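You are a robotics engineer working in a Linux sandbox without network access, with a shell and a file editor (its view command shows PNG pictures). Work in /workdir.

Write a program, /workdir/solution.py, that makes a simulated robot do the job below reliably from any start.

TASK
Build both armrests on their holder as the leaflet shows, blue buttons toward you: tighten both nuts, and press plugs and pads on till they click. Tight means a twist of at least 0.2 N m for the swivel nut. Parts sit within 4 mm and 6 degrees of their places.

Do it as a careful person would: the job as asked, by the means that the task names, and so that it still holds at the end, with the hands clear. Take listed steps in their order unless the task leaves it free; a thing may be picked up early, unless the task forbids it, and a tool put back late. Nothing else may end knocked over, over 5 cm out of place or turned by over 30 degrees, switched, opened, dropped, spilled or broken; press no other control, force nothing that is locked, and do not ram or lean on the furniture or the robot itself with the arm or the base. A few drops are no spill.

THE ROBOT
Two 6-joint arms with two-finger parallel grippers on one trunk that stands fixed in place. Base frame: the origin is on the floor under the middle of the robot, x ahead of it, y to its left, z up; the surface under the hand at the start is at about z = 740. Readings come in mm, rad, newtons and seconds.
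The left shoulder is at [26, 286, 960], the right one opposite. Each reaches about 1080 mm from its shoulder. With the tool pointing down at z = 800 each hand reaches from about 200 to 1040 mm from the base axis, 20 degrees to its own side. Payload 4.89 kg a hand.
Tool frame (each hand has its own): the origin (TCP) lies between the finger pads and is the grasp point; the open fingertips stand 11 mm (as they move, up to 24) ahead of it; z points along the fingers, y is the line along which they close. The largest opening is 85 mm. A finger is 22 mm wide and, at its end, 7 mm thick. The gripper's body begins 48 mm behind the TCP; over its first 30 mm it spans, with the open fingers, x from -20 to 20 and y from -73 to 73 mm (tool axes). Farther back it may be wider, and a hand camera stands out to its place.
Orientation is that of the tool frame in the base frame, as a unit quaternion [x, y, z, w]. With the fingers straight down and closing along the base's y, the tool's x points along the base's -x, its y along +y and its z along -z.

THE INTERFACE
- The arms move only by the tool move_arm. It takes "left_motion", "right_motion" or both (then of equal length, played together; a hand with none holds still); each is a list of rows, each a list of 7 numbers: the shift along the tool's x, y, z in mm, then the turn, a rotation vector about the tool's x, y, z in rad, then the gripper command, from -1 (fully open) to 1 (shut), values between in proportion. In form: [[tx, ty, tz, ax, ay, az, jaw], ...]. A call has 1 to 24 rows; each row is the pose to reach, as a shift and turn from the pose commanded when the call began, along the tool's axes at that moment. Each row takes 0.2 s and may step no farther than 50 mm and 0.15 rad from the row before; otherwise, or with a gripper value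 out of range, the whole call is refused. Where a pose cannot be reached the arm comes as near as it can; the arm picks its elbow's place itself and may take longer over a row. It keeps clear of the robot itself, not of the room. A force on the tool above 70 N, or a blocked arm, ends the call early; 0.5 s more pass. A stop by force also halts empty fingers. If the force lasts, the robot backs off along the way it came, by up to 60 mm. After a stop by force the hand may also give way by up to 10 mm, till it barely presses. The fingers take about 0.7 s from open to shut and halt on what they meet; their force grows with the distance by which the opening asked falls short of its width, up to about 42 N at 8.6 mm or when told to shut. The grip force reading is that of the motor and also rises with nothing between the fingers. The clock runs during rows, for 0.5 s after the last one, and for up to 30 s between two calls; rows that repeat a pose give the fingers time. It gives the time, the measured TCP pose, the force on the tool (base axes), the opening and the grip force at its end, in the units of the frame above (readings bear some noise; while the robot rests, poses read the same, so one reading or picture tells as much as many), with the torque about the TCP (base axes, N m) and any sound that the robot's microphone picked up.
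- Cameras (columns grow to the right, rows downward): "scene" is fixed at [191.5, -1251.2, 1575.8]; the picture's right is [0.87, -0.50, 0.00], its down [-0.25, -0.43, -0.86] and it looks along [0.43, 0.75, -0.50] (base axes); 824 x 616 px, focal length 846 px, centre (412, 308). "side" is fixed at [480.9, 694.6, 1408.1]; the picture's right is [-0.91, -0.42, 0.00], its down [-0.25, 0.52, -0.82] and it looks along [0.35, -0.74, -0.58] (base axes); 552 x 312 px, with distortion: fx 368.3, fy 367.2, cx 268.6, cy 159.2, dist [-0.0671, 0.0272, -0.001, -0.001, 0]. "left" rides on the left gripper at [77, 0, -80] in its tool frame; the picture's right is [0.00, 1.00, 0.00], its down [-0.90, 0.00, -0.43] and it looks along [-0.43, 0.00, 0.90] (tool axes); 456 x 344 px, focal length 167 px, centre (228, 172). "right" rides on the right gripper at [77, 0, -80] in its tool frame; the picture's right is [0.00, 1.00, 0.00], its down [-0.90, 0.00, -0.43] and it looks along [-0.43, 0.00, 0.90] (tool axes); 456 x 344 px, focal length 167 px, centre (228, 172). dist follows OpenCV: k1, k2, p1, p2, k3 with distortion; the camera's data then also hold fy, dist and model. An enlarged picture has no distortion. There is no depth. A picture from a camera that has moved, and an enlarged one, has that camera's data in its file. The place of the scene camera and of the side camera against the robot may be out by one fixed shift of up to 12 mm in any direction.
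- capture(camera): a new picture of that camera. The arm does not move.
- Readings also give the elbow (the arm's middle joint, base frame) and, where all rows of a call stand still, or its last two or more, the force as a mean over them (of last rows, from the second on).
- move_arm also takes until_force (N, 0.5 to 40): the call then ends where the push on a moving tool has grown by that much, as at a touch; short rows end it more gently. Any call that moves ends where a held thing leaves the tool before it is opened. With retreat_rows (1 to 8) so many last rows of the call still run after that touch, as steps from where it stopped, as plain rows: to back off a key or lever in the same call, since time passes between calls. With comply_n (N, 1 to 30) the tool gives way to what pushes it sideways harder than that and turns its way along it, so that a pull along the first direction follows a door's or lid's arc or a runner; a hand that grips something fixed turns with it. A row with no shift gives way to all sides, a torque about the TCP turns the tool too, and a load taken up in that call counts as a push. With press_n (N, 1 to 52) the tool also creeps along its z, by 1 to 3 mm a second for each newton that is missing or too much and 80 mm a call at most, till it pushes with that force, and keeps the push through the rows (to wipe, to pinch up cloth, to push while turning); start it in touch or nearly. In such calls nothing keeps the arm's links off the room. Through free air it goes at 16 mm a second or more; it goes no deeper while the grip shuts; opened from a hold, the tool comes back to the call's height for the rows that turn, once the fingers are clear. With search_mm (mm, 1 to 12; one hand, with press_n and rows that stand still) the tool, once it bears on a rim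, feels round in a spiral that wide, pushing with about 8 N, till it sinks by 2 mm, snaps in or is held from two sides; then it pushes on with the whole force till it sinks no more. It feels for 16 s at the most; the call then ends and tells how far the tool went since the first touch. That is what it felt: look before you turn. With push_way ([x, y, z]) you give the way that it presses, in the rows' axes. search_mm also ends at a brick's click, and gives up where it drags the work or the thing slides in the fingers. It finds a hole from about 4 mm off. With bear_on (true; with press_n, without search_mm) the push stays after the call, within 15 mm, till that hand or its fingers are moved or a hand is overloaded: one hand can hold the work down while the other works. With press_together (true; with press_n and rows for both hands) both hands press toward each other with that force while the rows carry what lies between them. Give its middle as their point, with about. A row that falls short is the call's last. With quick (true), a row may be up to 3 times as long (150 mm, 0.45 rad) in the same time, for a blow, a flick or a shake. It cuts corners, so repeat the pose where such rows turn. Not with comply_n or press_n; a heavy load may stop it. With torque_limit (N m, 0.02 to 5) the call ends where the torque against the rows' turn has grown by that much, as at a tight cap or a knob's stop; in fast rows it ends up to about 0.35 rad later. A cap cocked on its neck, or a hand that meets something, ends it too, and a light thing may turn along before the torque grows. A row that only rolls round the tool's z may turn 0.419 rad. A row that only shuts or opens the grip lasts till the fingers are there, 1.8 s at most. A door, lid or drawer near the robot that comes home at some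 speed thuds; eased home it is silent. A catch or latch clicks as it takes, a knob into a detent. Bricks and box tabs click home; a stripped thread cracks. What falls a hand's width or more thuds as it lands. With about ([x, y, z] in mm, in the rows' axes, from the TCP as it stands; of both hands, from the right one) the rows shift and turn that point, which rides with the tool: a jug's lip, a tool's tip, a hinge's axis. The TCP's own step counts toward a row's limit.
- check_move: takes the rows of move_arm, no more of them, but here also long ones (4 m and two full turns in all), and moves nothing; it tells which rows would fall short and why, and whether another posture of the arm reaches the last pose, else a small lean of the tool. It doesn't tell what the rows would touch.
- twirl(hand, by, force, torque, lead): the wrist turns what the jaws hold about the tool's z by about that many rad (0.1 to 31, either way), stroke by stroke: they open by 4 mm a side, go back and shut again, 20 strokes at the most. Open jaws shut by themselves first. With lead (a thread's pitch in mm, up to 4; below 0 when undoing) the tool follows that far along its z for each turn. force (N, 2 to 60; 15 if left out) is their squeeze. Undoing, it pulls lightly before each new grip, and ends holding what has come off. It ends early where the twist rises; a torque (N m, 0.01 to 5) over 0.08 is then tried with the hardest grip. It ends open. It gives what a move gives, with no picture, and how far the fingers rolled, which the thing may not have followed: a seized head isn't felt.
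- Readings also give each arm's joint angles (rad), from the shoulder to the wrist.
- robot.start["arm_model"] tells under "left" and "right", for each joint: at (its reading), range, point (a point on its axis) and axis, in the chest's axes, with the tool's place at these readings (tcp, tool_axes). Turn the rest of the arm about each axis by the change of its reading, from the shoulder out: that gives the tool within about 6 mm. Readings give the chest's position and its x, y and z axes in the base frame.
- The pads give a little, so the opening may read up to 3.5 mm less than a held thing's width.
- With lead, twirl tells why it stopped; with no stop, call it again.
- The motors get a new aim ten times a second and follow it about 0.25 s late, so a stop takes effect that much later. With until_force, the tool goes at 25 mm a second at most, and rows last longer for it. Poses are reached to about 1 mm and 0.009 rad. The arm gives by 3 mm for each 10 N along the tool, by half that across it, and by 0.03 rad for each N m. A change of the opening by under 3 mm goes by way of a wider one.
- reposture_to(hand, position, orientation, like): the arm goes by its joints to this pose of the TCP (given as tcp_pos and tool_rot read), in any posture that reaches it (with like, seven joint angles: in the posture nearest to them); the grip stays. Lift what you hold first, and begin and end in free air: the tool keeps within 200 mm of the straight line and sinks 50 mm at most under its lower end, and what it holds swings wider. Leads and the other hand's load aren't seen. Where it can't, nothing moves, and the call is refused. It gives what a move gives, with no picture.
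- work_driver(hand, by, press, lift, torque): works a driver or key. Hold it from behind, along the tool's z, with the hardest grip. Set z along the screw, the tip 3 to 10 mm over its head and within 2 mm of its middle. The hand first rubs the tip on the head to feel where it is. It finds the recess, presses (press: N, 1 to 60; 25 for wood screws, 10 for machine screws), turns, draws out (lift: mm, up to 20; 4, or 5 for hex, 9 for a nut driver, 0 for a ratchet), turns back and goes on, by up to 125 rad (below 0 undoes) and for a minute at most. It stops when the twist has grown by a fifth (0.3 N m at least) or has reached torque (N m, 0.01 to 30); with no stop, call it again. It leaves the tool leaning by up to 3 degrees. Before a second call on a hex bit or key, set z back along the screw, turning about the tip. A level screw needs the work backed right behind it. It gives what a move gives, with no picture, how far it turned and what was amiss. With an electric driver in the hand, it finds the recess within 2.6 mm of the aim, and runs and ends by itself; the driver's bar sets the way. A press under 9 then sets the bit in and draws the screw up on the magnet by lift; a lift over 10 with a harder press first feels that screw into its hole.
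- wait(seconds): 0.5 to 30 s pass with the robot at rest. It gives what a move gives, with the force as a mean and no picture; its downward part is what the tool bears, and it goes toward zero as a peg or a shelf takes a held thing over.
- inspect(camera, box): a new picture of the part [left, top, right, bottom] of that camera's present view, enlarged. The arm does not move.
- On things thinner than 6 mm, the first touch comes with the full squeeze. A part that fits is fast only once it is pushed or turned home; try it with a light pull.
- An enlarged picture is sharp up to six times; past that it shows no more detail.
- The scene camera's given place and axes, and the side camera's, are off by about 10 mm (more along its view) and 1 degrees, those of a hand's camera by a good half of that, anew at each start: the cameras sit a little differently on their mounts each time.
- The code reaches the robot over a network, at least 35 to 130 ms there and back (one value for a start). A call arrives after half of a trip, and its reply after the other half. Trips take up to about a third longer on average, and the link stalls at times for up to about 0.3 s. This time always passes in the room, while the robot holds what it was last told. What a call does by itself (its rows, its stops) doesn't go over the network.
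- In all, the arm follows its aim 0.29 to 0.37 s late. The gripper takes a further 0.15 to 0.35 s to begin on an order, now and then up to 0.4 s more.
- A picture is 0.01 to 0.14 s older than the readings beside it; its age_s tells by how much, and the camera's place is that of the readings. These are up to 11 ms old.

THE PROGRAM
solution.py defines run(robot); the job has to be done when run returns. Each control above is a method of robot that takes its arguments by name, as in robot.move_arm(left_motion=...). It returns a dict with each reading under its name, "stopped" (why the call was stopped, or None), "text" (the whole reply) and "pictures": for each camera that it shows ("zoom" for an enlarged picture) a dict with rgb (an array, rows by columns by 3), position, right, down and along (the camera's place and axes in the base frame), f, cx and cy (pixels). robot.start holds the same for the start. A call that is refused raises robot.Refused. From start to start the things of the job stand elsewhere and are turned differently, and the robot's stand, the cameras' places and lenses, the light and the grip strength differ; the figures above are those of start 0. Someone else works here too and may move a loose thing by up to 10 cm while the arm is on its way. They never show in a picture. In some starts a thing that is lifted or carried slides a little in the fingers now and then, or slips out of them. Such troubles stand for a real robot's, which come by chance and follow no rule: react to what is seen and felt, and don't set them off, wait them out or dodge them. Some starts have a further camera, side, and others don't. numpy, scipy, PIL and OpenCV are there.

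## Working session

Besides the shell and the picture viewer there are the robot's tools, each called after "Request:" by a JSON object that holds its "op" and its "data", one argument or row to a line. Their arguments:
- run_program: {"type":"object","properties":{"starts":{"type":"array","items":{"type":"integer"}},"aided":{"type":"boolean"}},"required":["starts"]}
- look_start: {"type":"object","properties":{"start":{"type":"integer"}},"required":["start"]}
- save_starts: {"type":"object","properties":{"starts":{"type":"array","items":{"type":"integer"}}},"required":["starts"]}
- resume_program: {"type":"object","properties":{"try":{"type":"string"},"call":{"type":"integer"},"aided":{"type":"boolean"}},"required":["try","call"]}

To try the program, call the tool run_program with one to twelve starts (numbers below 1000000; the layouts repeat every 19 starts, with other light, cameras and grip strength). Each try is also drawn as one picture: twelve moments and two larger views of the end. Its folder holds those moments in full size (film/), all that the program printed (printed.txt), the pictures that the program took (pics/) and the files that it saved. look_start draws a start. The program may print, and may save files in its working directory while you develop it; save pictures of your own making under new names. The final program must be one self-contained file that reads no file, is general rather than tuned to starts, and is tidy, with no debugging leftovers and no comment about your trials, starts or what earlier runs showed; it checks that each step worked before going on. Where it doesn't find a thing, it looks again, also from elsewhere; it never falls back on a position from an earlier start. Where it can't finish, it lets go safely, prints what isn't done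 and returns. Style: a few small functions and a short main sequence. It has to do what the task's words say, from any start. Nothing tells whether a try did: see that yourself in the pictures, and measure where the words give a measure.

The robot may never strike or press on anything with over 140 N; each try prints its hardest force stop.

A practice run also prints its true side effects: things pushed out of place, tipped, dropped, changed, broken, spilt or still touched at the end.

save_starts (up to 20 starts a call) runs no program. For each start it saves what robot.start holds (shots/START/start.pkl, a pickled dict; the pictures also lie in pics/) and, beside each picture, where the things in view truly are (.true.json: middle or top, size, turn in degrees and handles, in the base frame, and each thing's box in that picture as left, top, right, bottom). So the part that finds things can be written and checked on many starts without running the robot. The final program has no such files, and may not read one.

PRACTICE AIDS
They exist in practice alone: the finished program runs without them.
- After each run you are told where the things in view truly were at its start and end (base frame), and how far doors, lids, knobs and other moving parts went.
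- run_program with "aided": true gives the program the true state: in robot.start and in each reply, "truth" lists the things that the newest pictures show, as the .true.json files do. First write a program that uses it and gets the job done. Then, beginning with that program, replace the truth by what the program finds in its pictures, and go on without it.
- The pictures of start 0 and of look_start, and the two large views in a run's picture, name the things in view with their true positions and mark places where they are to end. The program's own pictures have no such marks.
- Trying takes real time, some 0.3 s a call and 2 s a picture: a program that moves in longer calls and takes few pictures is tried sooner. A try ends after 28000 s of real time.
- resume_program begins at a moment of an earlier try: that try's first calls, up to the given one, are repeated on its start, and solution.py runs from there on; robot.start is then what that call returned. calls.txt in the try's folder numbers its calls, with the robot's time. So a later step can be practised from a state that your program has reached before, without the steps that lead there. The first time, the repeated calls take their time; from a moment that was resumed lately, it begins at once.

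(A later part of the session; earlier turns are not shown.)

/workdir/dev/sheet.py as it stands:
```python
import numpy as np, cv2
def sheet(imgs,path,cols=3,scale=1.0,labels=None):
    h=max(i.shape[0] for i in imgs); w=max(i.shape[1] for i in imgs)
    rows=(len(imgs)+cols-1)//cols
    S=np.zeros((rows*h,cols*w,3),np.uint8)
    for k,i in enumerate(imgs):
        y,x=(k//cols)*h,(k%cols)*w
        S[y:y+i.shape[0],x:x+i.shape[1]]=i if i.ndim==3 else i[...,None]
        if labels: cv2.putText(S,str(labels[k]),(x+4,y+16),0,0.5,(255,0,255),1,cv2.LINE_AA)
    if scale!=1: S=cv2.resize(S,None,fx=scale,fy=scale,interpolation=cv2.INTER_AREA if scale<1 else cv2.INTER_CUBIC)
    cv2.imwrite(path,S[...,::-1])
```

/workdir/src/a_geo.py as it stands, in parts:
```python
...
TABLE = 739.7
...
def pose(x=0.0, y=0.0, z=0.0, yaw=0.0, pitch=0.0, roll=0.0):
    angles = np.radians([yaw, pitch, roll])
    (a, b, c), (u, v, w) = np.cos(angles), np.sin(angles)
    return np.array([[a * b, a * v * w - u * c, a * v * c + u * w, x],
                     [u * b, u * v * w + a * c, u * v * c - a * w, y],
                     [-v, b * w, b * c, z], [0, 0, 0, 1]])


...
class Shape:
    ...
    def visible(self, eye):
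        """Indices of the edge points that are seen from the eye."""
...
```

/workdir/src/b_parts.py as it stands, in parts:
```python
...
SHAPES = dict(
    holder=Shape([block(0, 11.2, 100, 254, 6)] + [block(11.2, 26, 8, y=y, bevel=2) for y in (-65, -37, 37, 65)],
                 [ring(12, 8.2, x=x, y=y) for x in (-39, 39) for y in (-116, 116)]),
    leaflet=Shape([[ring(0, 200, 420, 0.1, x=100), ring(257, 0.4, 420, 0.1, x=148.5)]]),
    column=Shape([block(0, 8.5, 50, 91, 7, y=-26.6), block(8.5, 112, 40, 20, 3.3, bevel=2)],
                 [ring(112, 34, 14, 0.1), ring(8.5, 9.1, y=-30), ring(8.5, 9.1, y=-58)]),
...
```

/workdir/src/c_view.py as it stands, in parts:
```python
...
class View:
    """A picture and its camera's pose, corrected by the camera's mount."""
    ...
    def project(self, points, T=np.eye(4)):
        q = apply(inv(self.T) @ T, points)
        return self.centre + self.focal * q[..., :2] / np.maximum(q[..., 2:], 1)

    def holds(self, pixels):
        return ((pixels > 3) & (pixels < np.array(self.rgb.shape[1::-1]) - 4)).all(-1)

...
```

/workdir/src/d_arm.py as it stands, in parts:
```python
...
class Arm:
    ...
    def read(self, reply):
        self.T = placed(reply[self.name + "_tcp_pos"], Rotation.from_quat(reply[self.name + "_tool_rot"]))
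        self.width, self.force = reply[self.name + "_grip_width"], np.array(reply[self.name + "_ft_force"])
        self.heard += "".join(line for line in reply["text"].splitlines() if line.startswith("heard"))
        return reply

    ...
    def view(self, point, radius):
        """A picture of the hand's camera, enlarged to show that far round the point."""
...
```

Request:
{"op": "run_program", "data": {
  "starts": [67,68,69,70,71,72,73,74,75],
  "aided": true
}}

```text
start 67: the program ran to its end; ended at 80 s after 51 calls; force stops 0; side effects: none; picture: runs/013_start67/film.png
truly, at the start (base frame, mm): armrest column middle [899.0, 117.0, 796.0], turned -84.0 degrees; guide collar middle [795.0, 474.0, 748.0], turned -71.0 degrees; armrest sleeve middle [892.0, 486.0, 821.0], turned 17.0 degrees; swivel latch middle [574.0, 238.0, 753.0], turned 38.0 degrees; swivel disc middle [663.0, 304.0, 744.0], turned -178.0 degrees; swivel plate middle [890.0, 312.0, 749.0], turned -93.0 degrees; brass spacer middle [693.0, 448.0, 744.0], turned 130.0 degrees; armrest column middle [536.0, -102.0, 796.0], turned -49.0 degrees; guide collar middle [908.0, -1.0, 748.0], turned 170.0 degrees; armrest sleeve middle [918.0, -362.0, 821.0], turned 110.0 degrees; swivel latch middle [813.0, 103.0, 753.0], turned -35.0 degrees; swivel disc middle [499.0, -250.0, 744.0], turned 16.0 degrees; swivel plate middle [811.0, -243.0, 749.0], turned -109.0 degrees; brass spacer middle [530.0, 131.0, 744.0], turned 48.0 degrees; glide plug middle [1028.0, 307.0, 750.0], turned 24.0 degrees; swivel nut middle [576.0, 316.0, 747.0], turned 180.0 degrees
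truly, at the end (base frame, mm): armrest column middle [899.0, 117.0, 796.0], turned -84.0 degrees; guide collar middle [795.0, 474.0, 748.0], turned -71.0 degrees; armrest sleeve middle [892.0, 486.0, 821.0], turned 17.0 degrees; swivel latch middle [574.0, 238.0, 753.0], turned 38.0 degrees; swivel disc middle [663.0, 304.0, 744.0], turned -178.0 degrees; swivel plate middle [890.0, 312.0, 749.0], turned -93.0 degrees; brass spacer middle [693.0, 448.0, 744.0], turned 130.0 degrees; armrest column middle [536.0, -102.0, 796.0], turned -49.0 degrees; guide collar middle [908.0, -1.0, 748.0], turned 170.0 degrees; armrest sleeve middle [918.0, -362.0, 821.0], turned 110.0 degrees; swivel latch middle [813.0, 103.0, 753.0], turned -35.0 degrees; swivel disc middle [499.0, -250.0, 744.0], turned 16.0 degrees; swivel plate middle [811.0, -243.0, 749.0], turned -109.0 degrees; brass spacer middle [530.0, 131.0, 744.0], turned 48.0 degrees; glide plug middle [1028.0, 307.0, 750.0], turned 24.0 degrees; swivel nut middle [576.0, 316.0, 747.0], turned 180.0 degrees
cal [-1.79  0.17  4.66  0.01 -0.1  -0.63  8.33  0.27 -0.68 -0.04] 0.53 [749.87  39.79 739.02]
cal [-2.35  5.91 -1.1   0.05  0.11  0.2   0.33  0.09  1.15 -0.13] 0.57 [750.2   39.88 740.17]

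start 68: the program ran to its end; ended at 81 s after 51 calls; force stops 0; side effects: none; picture: runs/013_start68/film.png
truly, at the start (base frame, mm): armrest column middle [829.0, 323.0, 796.0], turned 21.0 degrees; guide collar middle [999.0, 361.0, 748.0], turned 172.0 degrees; armrest sleeve middle [1139.0, 291.0, 821.0], turned 2.0 degrees; swivel latch middle [922.0, -126.0, 753.0], turned -21.0 degrees; swivel disc middle [643.0, 144.0, 744.0], turned -60.0 degrees; swivel plate middle [982.0, 241.0, 749.0], turned -83.0 degrees; brass spacer middle [761.0, 156.0, 744.0], turned -168.0 degrees; armrest column middle [937.0, -368.0, 796.0], turned -112.0 degrees; guide collar middle [573.0, -279.0, 748.0], turned -78.0 degrees; armrest sleeve middle [1033.0, -438.0, 821.0], turned 20.0 degrees; swivel latch middle [662.0, -112.0, 753.0], turned 105.0 degrees; swivel disc middle [653.0, -412.0, 744.0], turned 57.0 degrees; swivel plate middle [640.0, -492.0, 749.0], turned 84.0 degrees; brass spacer middle [766.0, -129.0, 744.0], turned 89.0 degrees; glide plug middle [928.0, 440.0, 750.0], turned 73.0 degrees; swivel nut middle [712.0, -35.0, 747.0], turned -81.0 degrees
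truly, at the end (base frame, mm): armrest column middle [829.0, 323.0, 796.0], turned 21.0 degrees; guide collar middle [999.0, 361.0, 748.0], turned 172.0 degrees; armrest sleeve middle [1139.0, 291.0, 821.0], turned 2.0 degrees; swivel latch middle [922.0, -126.0, 753.0], turned -21.0 degrees; swivel disc middle [643.0, 144.0, 744.0], turned -60.0 degrees; swivel plate middle [982.0, 241.0, 749.0], turned -83.0 degrees; brass spacer middle [761.0, 156.0, 744.0], turned -168.0 degrees; armrest column middle [937.0, -368.0, 796.0], turned -112.0 degrees; guide collar middle [573.0, -279.0, 748.0], turned -78.0 degrees; armrest sleeve middle [1033.0, -438.0, 821.0], turned 20.0 degrees; swivel latch middle [662.0, -112.0, 753.0], turned 105.0 degrees; swivel disc middle [653.0, -412.0, 744.0], turned 57.0 degrees; swivel plate middle [640.0, -492.0, 749.0], turned 84.0 degrees; brass spacer middle [766.0, -129.0, 744.0], turned 89.0 degrees; glide plug middle [928.0, 440.0, 750.0], turned 73.0 degrees; swivel nut middle [712.0, -35.0, 747.0], turned -81.0 degrees
cal [ 5.1   8.85 -0.54 -0.33  0.11 -0.01  6.93  9.3   0.09  0.27] 0.52 [849.6  -60.62 739.79]
cal [-1.02  4.44 -7.9   0.26 -0.1   0.37  0.38  0.37  0.18  0.21] 0.52 [849.98 -60.25 739.97]

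start 69: the program ran to its end; ended at 81 s after 51 calls; force stops 0; side effects: none; picture: runs/013_start69/film.png
truly, at the start (base frame, mm): armrest column middle [938.0, 496.0, 796.0], turned -62.0 degrees; guide collar middle [947.0, -26.0, 748.0], turned 111.0 degrees; armrest sleeve middle [932.0, 372.0, 821.0], turned -178.0 degrees; swivel latch middle [780.0, 61.0, 753.0], turned 143.0 degrees; swivel disc middle [798.0, 450.0, 744.0], turned 170.0 degrees; swivel plate middle [953.0, 239.0, 749.0], turned -90.0 degrees; brass spacer middle [678.0, 395.0, 744.0], turned 130.0 degrees; armrest column middle [951.0, -118.0, 796.0], turned -42.0 degrees; guide collar middle [710.0, 29.0, 748.0], turned 8.0 degrees; armrest sleeve middle [1031.0, -431.0, 821.0], turned 43.0 degrees; swivel latch middle [846.0, -454.0, 753.0], turned -142.0 degrees; swivel disc middle [763.0, -508.0, 744.0], turned 122.0 degrees; swivel plate middle [902.0, -250.0, 749.0], turned -98.0 degrees; brass spacer middle [1020.0, -309.0, 744.0], turned 117.0 degrees; glide plug middle [866.0, 323.0, 750.0], turned 40.0 degrees; swivel nut middle [602.0, 168.0, 747.0], turned 32.0 degrees
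truly, at the end (base frame, mm): armrest column middle [938.0, 496.0, 796.0], turned -62.0 degrees; guide collar middle [947.0, -26.0, 748.0], turned 111.0 degrees; armrest sleeve middle [932.0, 372.0, 821.0], turned -178.0 degrees; swivel latch middle [780.0, 61.0, 753.0], turned 143.0 degrees; swivel disc middle [798.0, 450.0, 744.0], turned 170.0 degrees; swivel plate middle [953.0, 239.0, 749.0], turned -90.0 degrees; brass spacer middle [678.0, 395.0, 744.0], turned 130.0 degrees; armrest column middle [951.0, -118.0, 796.0], turned -42.0 degrees; guide collar middle [710.0, 29.0, 748.0], turned 8.0 degrees; armrest sleeve middle [1031.0, -431.0, 821.0], turned 43.0 degrees; swivel latch middle [846.0, -454.0, 753.0], turned -142.0 degrees; swivel disc middle [763.0, -508.0, 744.0], turned 122.0 degrees; swivel plate middle [902.0, -250.0, 749.0], turned -98.0 degrees; brass spacer middle [1020.0, -309.0, 744.0], turned 117.0 degrees; glide plug middle [866.0, 323.0, 750.0], turned 40.0 degrees; swivel nut middle [602.0, 168.0, 747.0], turned 32.0 degrees
cal [ 1.5  -6.27 -6.94  0.9   0.11  0.02 -8.38  1.98  0.13 -0.81] 0.51 [850.16 -10.3  739.83]
cal [-1.34  7.38  0.03  0.17 -0.17  0.28  0.02  0.31 -0.12 -0.12] 0.48 [850.19  -9.99 739.71]

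start 70: the program ran to its end; ended at 81 s after 51 calls; force stops 0; side effects: none; picture: runs/013_start70/film.png
truly, at the start (base frame, mm): armrest column middle [853.0, 316.0, 796.0], turned -42.0 degrees; guide collar middle [662.0, -14.0, 748.0], turned 135.0 degrees; armrest sleeve middle [989.0, 350.0, 821.0], turned 174.0 degrees; swivel latch middle [673.0, 361.0, 753.0], turned -143.0 degrees; swivel disc middle [889.0, 500.0, 744.0], turned -33.0 degrees; swivel plate middle [925.0, 29.0, 749.0], turned -38.0 degrees; brass spacer middle [737.0, -71.0, 744.0], turned 180.0 degrees; armrest column middle [1080.0, -350.0, 796.0], turned -123.0 degrees; guide collar middle [812.0, -444.0, 748.0], turned 67.0 degrees; armrest sleeve middle [810.0, -362.0, 821.0], turned 93.0 degrees; swivel latch middle [714.0, -180.0, 753.0], turned -99.0 degrees; swivel disc middle [540.0, -161.0, 744.0], turned -84.0 degrees; swivel plate middle [874.0, -282.0, 749.0], turned -88.0 degrees; brass spacer middle [925.0, -124.0, 744.0], turned -93.0 degrees; glide plug middle [733.0, 310.0, 750.0], turned -101.0 degrees; swivel nut middle [718.0, 116.0, 747.0], turned -7.0 degrees
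truly, at the end (base frame, mm): armrest column middle [853.0, 316.0, 796.0], turned -42.0 degrees; guide collar middle [662.0, -14.0, 748.0], turned 135.0 degrees; armrest sleeve middle [989.0, 350.0, 821.0], turned 174.0 degrees; swivel latch middle [673.0, 361.0, 753.0], turned -143.0 degrees; swivel disc middle [889.0, 500.0, 744.0], turned -33.0 degrees; swivel plate middle [925.0, 29.0, 749.0], turned -38.0 degrees; brass spacer middle [737.0, -71.0, 744.0], turned 180.0 degrees; armrest column middle [1080.0, -350.0, 796.0], turned -123.0 degrees; guide collar middle [812.0, -444.0, 748.0], turned 67.0 degrees; armrest sleeve middle [810.0, -362.0, 821.0], turned 93.0 degrees; swivel latch middle [714.0, -180.0, 753.0], turned -99.0 degrees; swivel disc middle [540.0, -161.0, 744.0], turned -84.0 degrees; swivel plate middle [874.0, -282.0, 749.0], turned -88.0 degrees; brass spacer middle [925.0, -124.0, 744.0], turned -93.0 degrees; glide plug middle [733.0, 310.0, 750.0], turned -101.0 degrees; swivel nut middle [718.0, 116.0, 747.0], turned -7.0 degrees
cal [ 1.56  6.74 -8.84 -0.32 -0.13  0.46 -1.57 -2.21 -0.38  0.59] 0.47 [800.16 -10.91 739.32]
cal [-5.06  0.72  3.21 -0.52  0.55  0.2   0.28 -0.08  0.69 -0.13] 0.52 [800.45 -10.99 740.01]

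start 71: the program ran to its end; ended at 78 s after 51 calls; force stops 0; side effects: none; picture: runs/013_start71/film.png
truly, at the start (base frame, mm): armrest column middle [861.0, 414.0, 796.0], turned 118.0 degrees; guide collar middle [600.0, 77.0, 748.0], turned -48.0 degrees; armrest sleeve middle [999.0, 431.0, 821.0], turned -64.0 degrees; swivel latch middle [747.0, -212.0, 753.0], turned 90.0 degrees; swivel disc middle [607.0, 350.0, 744.0], turned -134.0 degrees; swivel plate middle [905.0, 311.0, 749.0], turned 85.0 degrees; brass spacer middle [861.0, -2.0, 744.0], turned 121.0 degrees; armrest column middle [582.0, -295.0, 796.0], turned -10.0 degrees; guide collar middle [803.0, -121.0, 748.0], turned 147.0 degrees; armrest sleeve middle [1105.0, -337.0, 821.0], turned 97.0 degrees; swivel latch middle [889.0, -309.0, 753.0], turned -117.0 degrees; swivel disc middle [666.0, -144.0, 744.0], turned -48.0 degrees; swivel plate middle [916.0, -221.0, 749.0], turned -95.0 degrees; brass spacer middle [539.0, -95.0, 744.0], turned 28.0 degrees; glide plug middle [875.0, 124.0, 750.0], turned 40.0 degrees; swivel nut middle [570.0, 219.0, 747.0], turned 29.0 degrees
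truly, at the end (base frame, mm): armrest column middle [861.0, 414.0, 796.0], turned 118.0 degrees; guide collar middle [600.0, 77.0, 748.0], turned -48.0 degrees; armrest sleeve middle [999.0, 431.0, 821.0], turned -64.0 degrees; swivel latch middle [747.0, -212.0, 753.0], turned 90.0 degrees; swivel disc middle [607.0, 350.0, 744.0], turned -134.0 degrees; swivel plate middle [905.0, 311.0, 749.0], turned 85.0 degrees; brass spacer middle [861.0, -2.0, 744.0], turned 121.0 degrees; armrest column middle [582.0, -295.0, 796.0], turned -10.0 degrees; guide collar middle [803.0, -121.0, 748.0], turned 147.0 degrees; armrest sleeve middle [1105.0, -337.0, 821.0], turned 97.0 degrees; swivel latch middle [889.0, -309.0, 753.0], turned -117.0 degrees; swivel disc middle [666.0, -144.0, 744.0], turned -48.0 degrees; swivel plate middle [916.0, -221.0, 749.0], turned -95.0 degrees; brass spacer middle [539.0, -95.0, 744.0], turned 28.0 degrees; glide plug middle [875.0, 124.0, 750.0], turned 40.0 degrees; swivel nut middle [570.0, 219.0, 747.0], turned 29.0 degrees
cal [-5.21 -2.93  0.42 -0.74  0.55  0.12 -4.33 -3.52 -0.36  0.95] 0.57 [799.88  40.38 739.34]
cal [ 0.25 -2.46  3.7   0.34  0.49  0.99  0.14 -0.16  0.31 -0.47] 0.55 [800.02  40.23 739.65]

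start 72: the program ran to its end; ended at 81 s after 51 calls; force stops 0; side effects: none; picture: runs/013_start72/film.png
truly, at the start (base frame, mm): armrest column middle [781.0, 420.0, 796.0], turned 15.0 degrees; guide collar middle [759.0, 197.0, 748.0], turned 71.0 degrees; armrest sleeve middle [1025.0, 361.0, 821.0], turned 171.0 degrees; swivel latch middle [970.0, 46.0, 753.0], turned 131.0 degrees; swivel disc middle [743.0, 87.0, 744.0], turned 130.0 degrees; swivel plate middle [898.0, 231.0, 749.0], turned 66.0 degrees; brass spacer middle [651.0, -99.0, 744.0], turned 162.0 degrees; armrest column middle [1022.0, -387.0, 796.0], turned 74.0 degrees; guide collar middle [862.0, -419.0, 748.0], turned 3.0 degrees; armrest sleeve middle [598.0, -413.0, 821.0], turned 29.0 degrees; swivel latch middle [716.0, -143.0, 753.0], turned 127.0 degrees; swivel disc middle [799.0, -433.0, 744.0], turned -26.0 degrees; swivel plate middle [521.0, -146.0, 749.0], turned 48.0 degrees; brass spacer middle [919.0, -59.0, 744.0], turned 35.0 degrees; glide plug middle [936.0, 327.0, 750.0], turned 86.0 degrees; swivel nut middle [641.0, 5.0, 747.0], turned 163.0 degrees
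truly, at the end (base frame, mm): armrest column middle [781.0, 420.0, 796.0], turned 15.0 degrees; guide collar middle [759.0, 197.0, 748.0], turned 71.0 degrees; armrest sleeve middle [1025.0, 361.0, 821.0], turned 171.0 degrees; swivel latch middle [970.0, 46.0, 753.0], turned 131.0 degrees; swivel disc middle [743.0, 87.0, 744.0], turned 130.0 degrees; swivel plate middle [898.0, 231.0, 749.0], turned 66.0 degrees; brass spacer middle [651.0, -99.0, 744.0], turned 162.0 degrees; armrest column middle [1022.0, -387.0, 796.0], turned 74.0 degrees; guide collar middle [862.0, -419.0, 748.0], turned 3.0 degrees; armrest sleeve middle [598.0, -413.0, 821.0], turned 29.0 degrees; swivel latch middle [716.0, -143.0, 753.0], turned 127.0 degrees; swivel disc middle [799.0, -433.0, 744.0], turned -26.0 degrees; swivel plate middle [521.0, -146.0, 749.0], turned 48.0 degrees; brass spacer middle [919.0, -59.0, 744.0], turned 35.0 degrees; glide plug middle [936.0, 327.0, 750.0], turned 86.0 degrees; swivel nut middle [641.0, 5.0, 747.0], turned 163.0 degrees
cal [-1.36  0.01 -3.64 -0.14  0.51  0.14 -3.51  1.85 -0.35  0.44] 0.52 [799.88 -60.62 739.35]
cal [-2.22 -3.02 -1.41 -1.1  -0.02 -0.02  0.05  0.19  0.64  0.11] 0.43 [799.93 -60.43 739.99]

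start 73: the program ran to its end; ended at 83 s after 51 calls; force stops 0; side effects: none; picture: runs/013_start73/film.png
truly, at the start (base frame, mm): armrest column middle [1024.0, 216.0, 796.0], turned -98.0 degrees; guide collar middle [905.0, 476.0, 748.0], turned -90.0 degrees; armrest sleeve middle [680.0, 366.0, 821.0], turned 166.0 degrees; swivel latch middle [592.0, 31.0, 753.0], turned 64.0 degrees; swivel disc middle [780.0, 336.0, 744.0], turned 77.0 degrees; swivel plate middle [839.0, 220.0, 749.0], turned -110.0 degrees; brass spacer middle [725.0, -137.0, 744.0], turned 145.0 degrees; armrest column middle [1058.0, -504.0, 796.0], turned -132.0 degrees; guide collar middle [657.0, -61.0, 748.0], turned 35.0 degrees; armrest sleeve middle [922.0, -467.0, 821.0], turned -4.0 degrees; swivel latch middle [665.0, -329.0, 753.0], turned 134.0 degrees; swivel disc middle [656.0, -428.0, 744.0], turned 71.0 degrees; swivel plate middle [877.0, -65.0, 749.0], turned -2.0 degrees; brass spacer middle [1021.0, -360.0, 744.0], turned -79.0 degrees; glide plug middle [976.0, 310.0, 750.0], turned -134.0 degrees; swivel nut middle [612.0, 268.0, 747.0], turned 93.0 degrees
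truly, at the end (base frame, mm): armrest column middle [1024.0, 216.0, 796.0], turned -98.0 degrees; guide collar middle [905.0, 476.0, 748.0], turned -90.0 degrees; armrest sleeve middle [680.0, 366.0, 821.0], turned 166.0 degrees; swivel latch middle [592.0, 31.0, 753.0], turned 64.0 degrees; swivel disc middle [780.0, 336.0, 744.0], turned 77.0 degrees; swivel plate middle [839.0, 220.0, 749.0], turned -110.0 degrees; brass spacer middle [725.0, -137.0, 744.0], turned 145.0 degrees; armrest column middle [1058.0, -504.0, 796.0], turned -132.0 degrees; guide collar middle [657.0, -61.0, 748.0], turned 35.0 degrees; armrest sleeve middle [922.0, -467.0, 821.0], turned -4.0 degrees; swivel latch middle [665.0, -329.0, 753.0], turned 134.0 degrees; swivel disc middle [656.0, -428.0, 744.0], turned 71.0 degrees; swivel plate middle [877.0, -65.0, 749.0], turned -2.0 degrees; brass spacer middle [1021.0, -360.0, 744.0], turned -79.0 degrees; glide plug middle [976.0, 310.0, 750.0], turned -134.0 degrees; swivel nut middle [612.0, 268.0, 747.0], turned 93.0 degrees
cal [-0.54 -3.53 -3.04 -0.04 -0.23  0.12 -4.27 -3.42 -0.38 -0.01] 0.48 [799.78 -60.67 739.32]
short [ 540.  -620.   739.7] [ 3.98 -0.72 -0.55]
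cal [-3.52 -1.71 -4.84 -0.11  1.03 -0.01  0.23  0.1   0.77  0.25] 0.55 [800.01 -60.58 740.09]

start 74: the program ran to its end; ended at 81 s after 51 calls; force stops 0; side effects: none; picture: runs/013_start74/film.png
truly, at the start (base frame, mm): armrest column middle [697.0, 280.0, 796.0], turned -156.0 degrees; guide collar middle [909.0, -86.0, 748.0], turned 134.0 degrees; armrest sleeve middle [1027.0, 257.0, 821.0], turned -22.0 degrees; swivel latch middle [681.0, -172.0, 753.0], turned 147.0 degrees; swivel disc middle [676.0, 406.0, 744.0], turned -37.0 degrees; swivel plate middle [868.0, 245.0, 749.0], turned -126.0 degrees; brass spacer middle [569.0, -62.0, 744.0], turned -26.0 degrees; armrest column middle [1017.0, -369.0, 796.0], turned 100.0 degrees; guide collar middle [891.0, -178.0, 748.0], turned -120.0 degrees; armrest sleeve middle [810.0, -542.0, 821.0], turned 92.0 degrees; swivel latch middle [840.0, -51.0, 753.0], turned -176.0 degrees; swivel disc middle [544.0, -157.0, 744.0], turned 129.0 degrees; swivel plate middle [897.0, -392.0, 749.0], turned 15.0 degrees; brass spacer middle [681.0, -86.0, 744.0], turned 29.0 degrees; glide plug middle [566.0, 137.0, 750.0], turned 158.0 degrees; swivel nut middle [649.0, 112.0, 747.0], turned -159.0 degrees
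truly, at the end (base frame, mm): armrest column middle [697.0, 280.0, 796.0], turned -156.0 degrees; guide collar middle [909.0, -86.0, 748.0], turned 134.0 degrees; armrest sleeve middle [1027.0, 257.0, 821.0], turned -22.0 degrees; swivel latch middle [681.0, -172.0, 753.0], turned 147.0 degrees; swivel disc middle [676.0, 406.0, 744.0], turned -37.0 degrees; swivel plate middle [868.0, 245.0, 749.0], turned -126.0 degrees; brass spacer middle [569.0, -62.0, 744.0], turned -26.0 degrees; armrest column middle [1017.0, -369.0, 796.0], turned 100.0 degrees; guide collar middle [891.0, -178.0, 748.0], turned -120.0 degrees; armrest sleeve middle [810.0, -542.0, 821.0], turned 92.0 degrees; swivel latch middle [840.0, -51.0, 753.0], turned -176.0 degrees; swivel disc middle [544.0, -157.0, 744.0], turned 129.0 degrees; swivel plate middle [897.0, -392.0, 749.0], turned 15.0 degrees; brass spacer middle [681.0, -86.0, 744.0], turned 29.0 degrees; glide plug middle [566.0, 137.0, 750.0], turned 158.0 degrees; swivel nut middle [649.0, 112.0, 747.0], turned -159.0 degrees
cal [-2.1   0.18 -2.84  0.38 -0.86  0.52 -3.19 -9.76 -0.12 -0.83] 0.54 [749.86 -60.13 739.58]
cal [-5.28 -1.15 17.09 -0.81  0.42  0.98  0.25 -0.24  0.44  0.04] 0.55 [750.11 -60.36 740.01]

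start 75: the program ran to its end; ended at 84 s after 52 calls; force stops 0; side effects: none; picture: runs/013_start75/film.png
truly, at the start (base frame, mm): armrest column middle [994.0, 157.0, 796.0], turned 96.0 degrees; guide collar middle [469.0, -34.0, 748.0], turned -71.0 degrees; armrest sleeve middle [876.0, 314.0, 821.0], turned -29.0 degrees; swivel latch middle [864.0, -246.0, 753.0], turned 153.0 degrees; swivel disc middle [698.0, 234.0, 744.0], turned 120.0 degrees; swivel plate middle [794.0, 130.0, 749.0], turned -113.0 degrees; brass spacer middle [569.0, 239.0, 744.0], turned -43.0 degrees; armrest column middle [1096.0, -453.0, 796.0], turned 168.0 degrees; guide collar middle [657.0, -562.0, 748.0], turned 49.0 degrees; armrest sleeve middle [949.0, -546.0, 821.0], turned -84.0 degrees; swivel latch middle [521.0, -424.0, 753.0], turned 47.0 degrees; swivel disc middle [598.0, -306.0, 744.0], turned -152.0 degrees; swivel plate middle [839.0, -426.0, 749.0], turned -93.0 degrees; brass spacer middle [662.0, -231.0, 744.0], turned -157.0 degrees; glide plug middle [631.0, 202.0, 750.0], turned 5.0 degrees; swivel nut middle [893.0, -39.0, 747.0], turned 131.0 degrees
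truly, at the end (base frame, mm): armrest column middle [994.0, 157.0, 796.0], turned 96.0 degrees; guide collar middle [469.0, -34.0, 748.0], turned -71.0 degrees; armrest sleeve middle [876.0, 314.0, 821.0], turned -29.0 degrees; swivel latch middle [864.0, -246.0, 753.0], turned 153.0 degrees; swivel disc middle [698.0, 234.0, 744.0], turned 120.0 degrees; swivel plate middle [794.0, 130.0, 749.0], turned -113.0 degrees; brass spacer middle [569.0, 239.0, 744.0], turned -43.0 degrees; armrest column middle [1096.0, -453.0, 796.0], turned 168.0 degrees; guide collar middle [657.0, -562.0, 748.0], turned 49.0 degrees; armrest sleeve middle [949.0, -546.0, 821.0], turned -84.0 degrees; swivel latch middle [521.0, -424.0, 753.0], turned 47.0 degrees; swivel disc middle [598.0, -306.0, 744.0], turned -152.0 degrees; swivel plate middle [839.0, -426.0, 749.0], turned -93.0 degrees; brass spacer middle [662.0, -231.0, 744.0], turned -157.0 degrees; glide plug middle [631.0, 202.0, 750.0], turned 5.0 degrees; swivel nut middle [893.0, -39.0, 747.0], turned 131.0 degrees
cal [ 8.47  0.09 -3.1  -0.49 -0.    0.28 -4.77  4.21 -0.8   0.39] 0.57 [ 750.12 -160.51  738.9 ]
short [ 780.  -620.   739.7] [2.21 4.27 0.37]
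cal [-1.92 -2.91  1.75 -0.46  0.99 -0.44  0.25  0.11  0.89  0.57] 0.45 [ 750.37 -160.4   739.79]
```

```bash
cd /workdir; cat > dev/load.py <<'EOF'
import sys,pickle,time,glob,json; sys.path.insert(0,'/workdir/dev')
import os
exec(''.join(open('/workdir/src/'+f).read() for f in ('a_geo.py','b_parts.py','c_view.py','d_arm.py','e_find.py','f_plan.py') if os.path.exists('/workdir/src/'+f)))
from sheet import sheet
np.set_printoptions(precision=1,suppress=True,linewidth=170)
def load(start):
    O=pickle.load(open(glob.glob(f'/workdir/runs/01[23]_start{start}/views.pkl')[0],'rb')); E=O[-1]
    return [View(p,E[p['arm']]) for p in O if p['tag']=='survey'],E,O
def truth(start):
    out=[]
    for t in json.load(open(f'/workdir/shots/{start%19}/pics/000_scene.true.json'))['things']:
        n=t['name'].split()[-1]
        out.append((n,pose(*t['centre'][:2],TABLE,t['yaw']-90)@pose(0,26.6) if n=='column' else pose(*t['centre'][:2],TABLE,t['yaw']+90)))
    return out
def draw(view, name, T, scale=1, colour=(0,255,0), im=None):
    shape=SHAPES[name]
    if im is None: im = cv2.resize(view.rgb, None, fx=scale, fy=scale, interpolation=cv2.INTER_CUBIC)
    uv=view.project(shape.points[shape.visible((inv(T)@view.T)[:3,3])],T)
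    for u in (uv[view.holds(uv)] + 0.5) * scale - 0.5:
        cv2.circle(im, (int(u[0] * 16), int(u[1] * 16)), 6, colour, -1, cv2.LINE_AA, 4)
    return im
def six(T): return np.r_[T[:3,3],Rotation.from_matrix(T[:3,:3]).as_euler('ZYX',degrees=True)]
EOF
python - <<'EOF'
exec(open('/workdir/dev/load.py').read())
V,E,O=load(62)
sheet([v.rgb for v in V]+[O[0]['rgb']],'/workdir/pics/a.png',4,0.85)
EOF
```

```text
(no output)
```

View /workdir/pics/a.png

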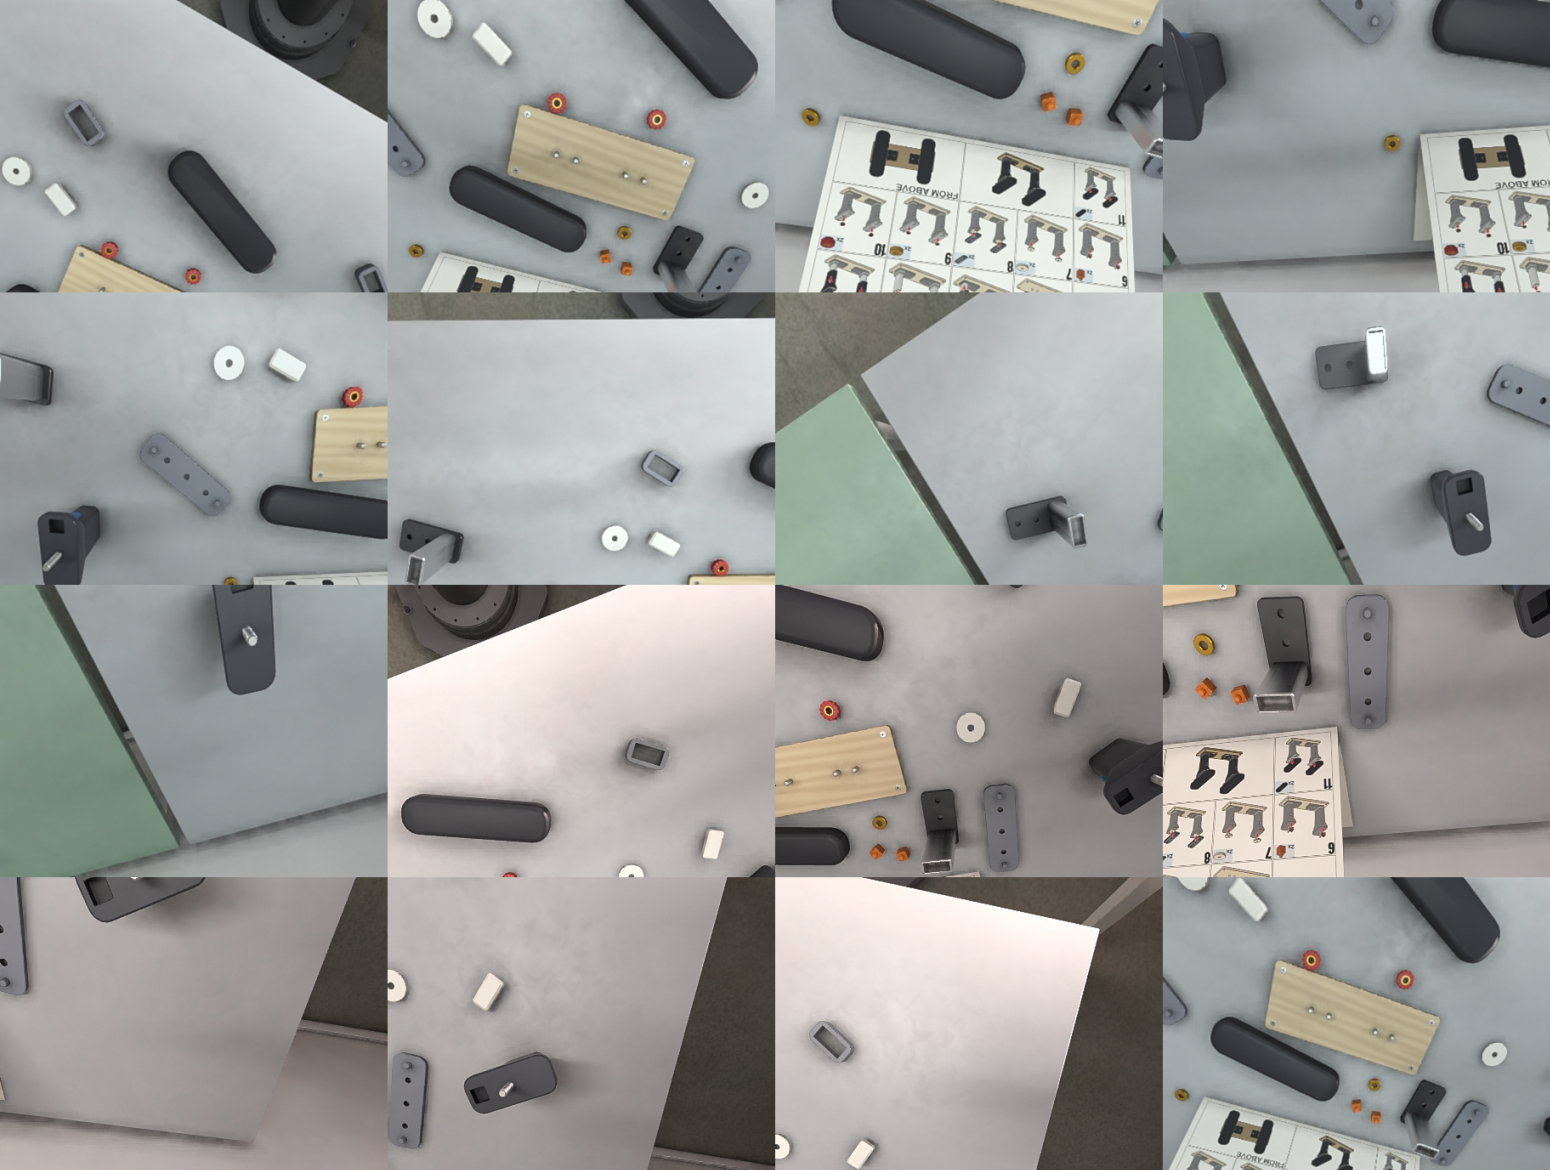

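```bash
cd /workdir; ls -la . src dev runs | head -100; wc -l src/*.py dev/*.py
```

```text
.:
total 56
drwxr-xr-x  8 agent agent  4096 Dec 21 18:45 .
drwxr-xr-x 22 root  root   4096 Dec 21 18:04 ..
drwxr-xr-x  2 agent agent  4096 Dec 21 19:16 dev
drwxr-xr-x  2 agent agent  4096 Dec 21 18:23 pics
drwxr-xr-x 31 agent agent  4096 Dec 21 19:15 runs
drwxr-xr-x 25 agent agent  4096 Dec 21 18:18 shots
-rw-r--r--  1 agent agent 23927 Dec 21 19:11 solution.py
drwxr-xr-x  2 agent agent  4096 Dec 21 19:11 src
drwxr-xr-x  3 agent agent  4096 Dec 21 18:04 start0

dev:
total 88
drwxr-xr-x 2 agent agent 4096 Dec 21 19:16 .
drwxr-xr-x 8 agent agent 4096 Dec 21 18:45 ..
-rw-r--r-- 1 agent agent 2627 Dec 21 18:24 ba0.py
-rw-r--r-- 1 agent agent 1900 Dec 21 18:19 base0.py
-rw-r--r-- 1 agent agent  988 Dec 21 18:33 cal0.py
-rw-r--r-- 1 agent agent 1494 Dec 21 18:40 cal1.py
-rw-r--r-- 1 agent agent 1150 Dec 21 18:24 cam.py
-rw-r--r-- 1 agent agent  176 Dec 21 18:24 fix0r.npy
-rw-r--r-- 1 agent agent 1022 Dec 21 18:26 lay.py
-rw-r--r-- 1 agent agent 1085 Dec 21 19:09 leaf.py
-rw-r--r-- 1 agent agent 1336 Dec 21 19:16 load.py
-rw-r--r-- 1 agent agent  256 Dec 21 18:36 m0r.npy
-rw-r--r-- 1 agent agent  256 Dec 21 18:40 m1r.npy
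-rw-r--r-- 1 agent agent  819 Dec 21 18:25 o1.py
-rw-r--r-- 1 agent agent 1770 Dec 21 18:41 o2.py
-rw-r--r-- 1 agent agent 1267 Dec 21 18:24 orth0.py
-rw-r--r-- 1 agent agent 3753 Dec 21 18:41 shapefit.py
-rw-r--r-- 1 agent agent  604 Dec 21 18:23 sheet.py
-rw-r--r-- 1 agent agent  425 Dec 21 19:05 showpics.py
-rw-r--r-- 1 agent agent  786 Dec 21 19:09 th.py
-rw-r--r-- 1 agent agent 6931 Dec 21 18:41 vis.py

runs:
total 124
drwxr-xr-x 31 agent agent 4096 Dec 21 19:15 .
drwxr-xr-x  8 agent agent 4096 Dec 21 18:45 ..
drwxr-xr-x  4 agent agent 4096 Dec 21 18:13 002_start0
drwxr-xr-x  4 agent agent 4096 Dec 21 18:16 003_start0
drwxr-xr-x  4 agent agent 4096 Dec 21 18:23 005_start0
drwxr-xr-x  4 agent agent 4096 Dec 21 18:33 006_start0
drwxr-xr-x  4 agent agent 4096 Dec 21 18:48 007_start0
drwxr-xr-x  4 agent agent 4096 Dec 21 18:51 008_start0
drwxr-xr-x  4 agent agent 4096 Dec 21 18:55 009_start0
drwxr-xr-x  4 agent agent 4096 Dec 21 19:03 010_start0
drwxr-xr-x  4 agent agent 4096 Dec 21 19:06 011_start19
drwxr-xr-x  4 agent agent 4096 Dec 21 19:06 011_start38
drwxr-xr-x  4 agent agent 4096 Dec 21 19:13 012_start57
drwxr-xr-x  4 agent agent 4096 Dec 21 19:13 012_start58
drwxr-xr-x  4 agent agent 4096 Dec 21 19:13 012_start59
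drwxr-xr-x  4 agent agent 4096 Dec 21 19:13 012_start60
drwxr-xr-x  4 agent agent 4096 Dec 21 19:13 012_start61
drwxr-xr-x  4 agent agent 4096 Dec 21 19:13 012_start62
drwxr-xr-x  4 agent agent 4096 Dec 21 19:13 012_start63
drwxr-xr-x  4 agent agent 4096 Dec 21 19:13 012_start64
drwxr-xr-x  4 agent agent 4096 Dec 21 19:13 012_start65
drwxr-xr-x  4 agent agent 4096 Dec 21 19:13 012_start66
drwxr-xr-x  4 agent agent 4096 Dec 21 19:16 013_start67
drwxr-xr-x  4 agent agent 4096 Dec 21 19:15 013_start68
drwxr-xr-x  4 agent agent 4096 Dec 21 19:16 013_start69
drwxr-xr-x  4 agent agent 4096 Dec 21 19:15 013_start70
drwxr-xr-x  4 agent agent 4096 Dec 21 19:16 013_start71
drwxr-xr-x  4 agent agent 4096 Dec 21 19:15 013_start72
drwxr-xr-x  4 agent agent 4096 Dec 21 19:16 013_start73
drwxr-xr-x  4 agent agent 4096 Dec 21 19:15 013_start74
drwxr-xr-x  4 agent agent 4096 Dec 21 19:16 013_start75

src:
total 64
drwxr-xr-x 2 agent agent 4096 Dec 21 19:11 .
drwxr-xr-x 8 agent agent 4096 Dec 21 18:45 ..
-rw-r--r-- 1 agent agent 4873 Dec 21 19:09 a_geo.py
-rw-r--r-- 1 agent agent 1586 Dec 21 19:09 b_parts.py
-rw-r--r-- 1 agent agent 7202 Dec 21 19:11 c_view.py
-rw-r--r-- 1 agent agent 8329 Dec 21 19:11 d_arm.py
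-rw-r--r-- 1 agent agent 6705 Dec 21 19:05 m0.py
-rw-r--r-- 1 agent agent 2868 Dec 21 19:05 t4.py
-rw-r--r-- 1 agent agent 1937 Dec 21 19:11 t_survey.py
-rw-r--r-- 1 agent agent 6870 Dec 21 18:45 v0.py
  121 src/a_geo.py
   23 src/b_parts.py
  137 src/c_view.py
  166 src/d_arm.py
  106 src/m0.py
   72 src/t4.py
   36 src/t_survey.py
  131 src/v0.py
   53 dev/ba0.py
   43 dev/base0.py
   19 dev/cal0.py
   26 dev/cal1.py
   23 dev/cam.py
   22 dev/lay.py
   18 dev/leaf.py
   22 dev/load.py
   16 dev/o1.py
   23 dev/o2.py
   24 dev/orth0.py
   39 dev/shapefit.py
   11 dev/sheet.py
    7 dev/showpics.py
   13 dev/th.py
  132 dev/vis.py
 1283 total
```

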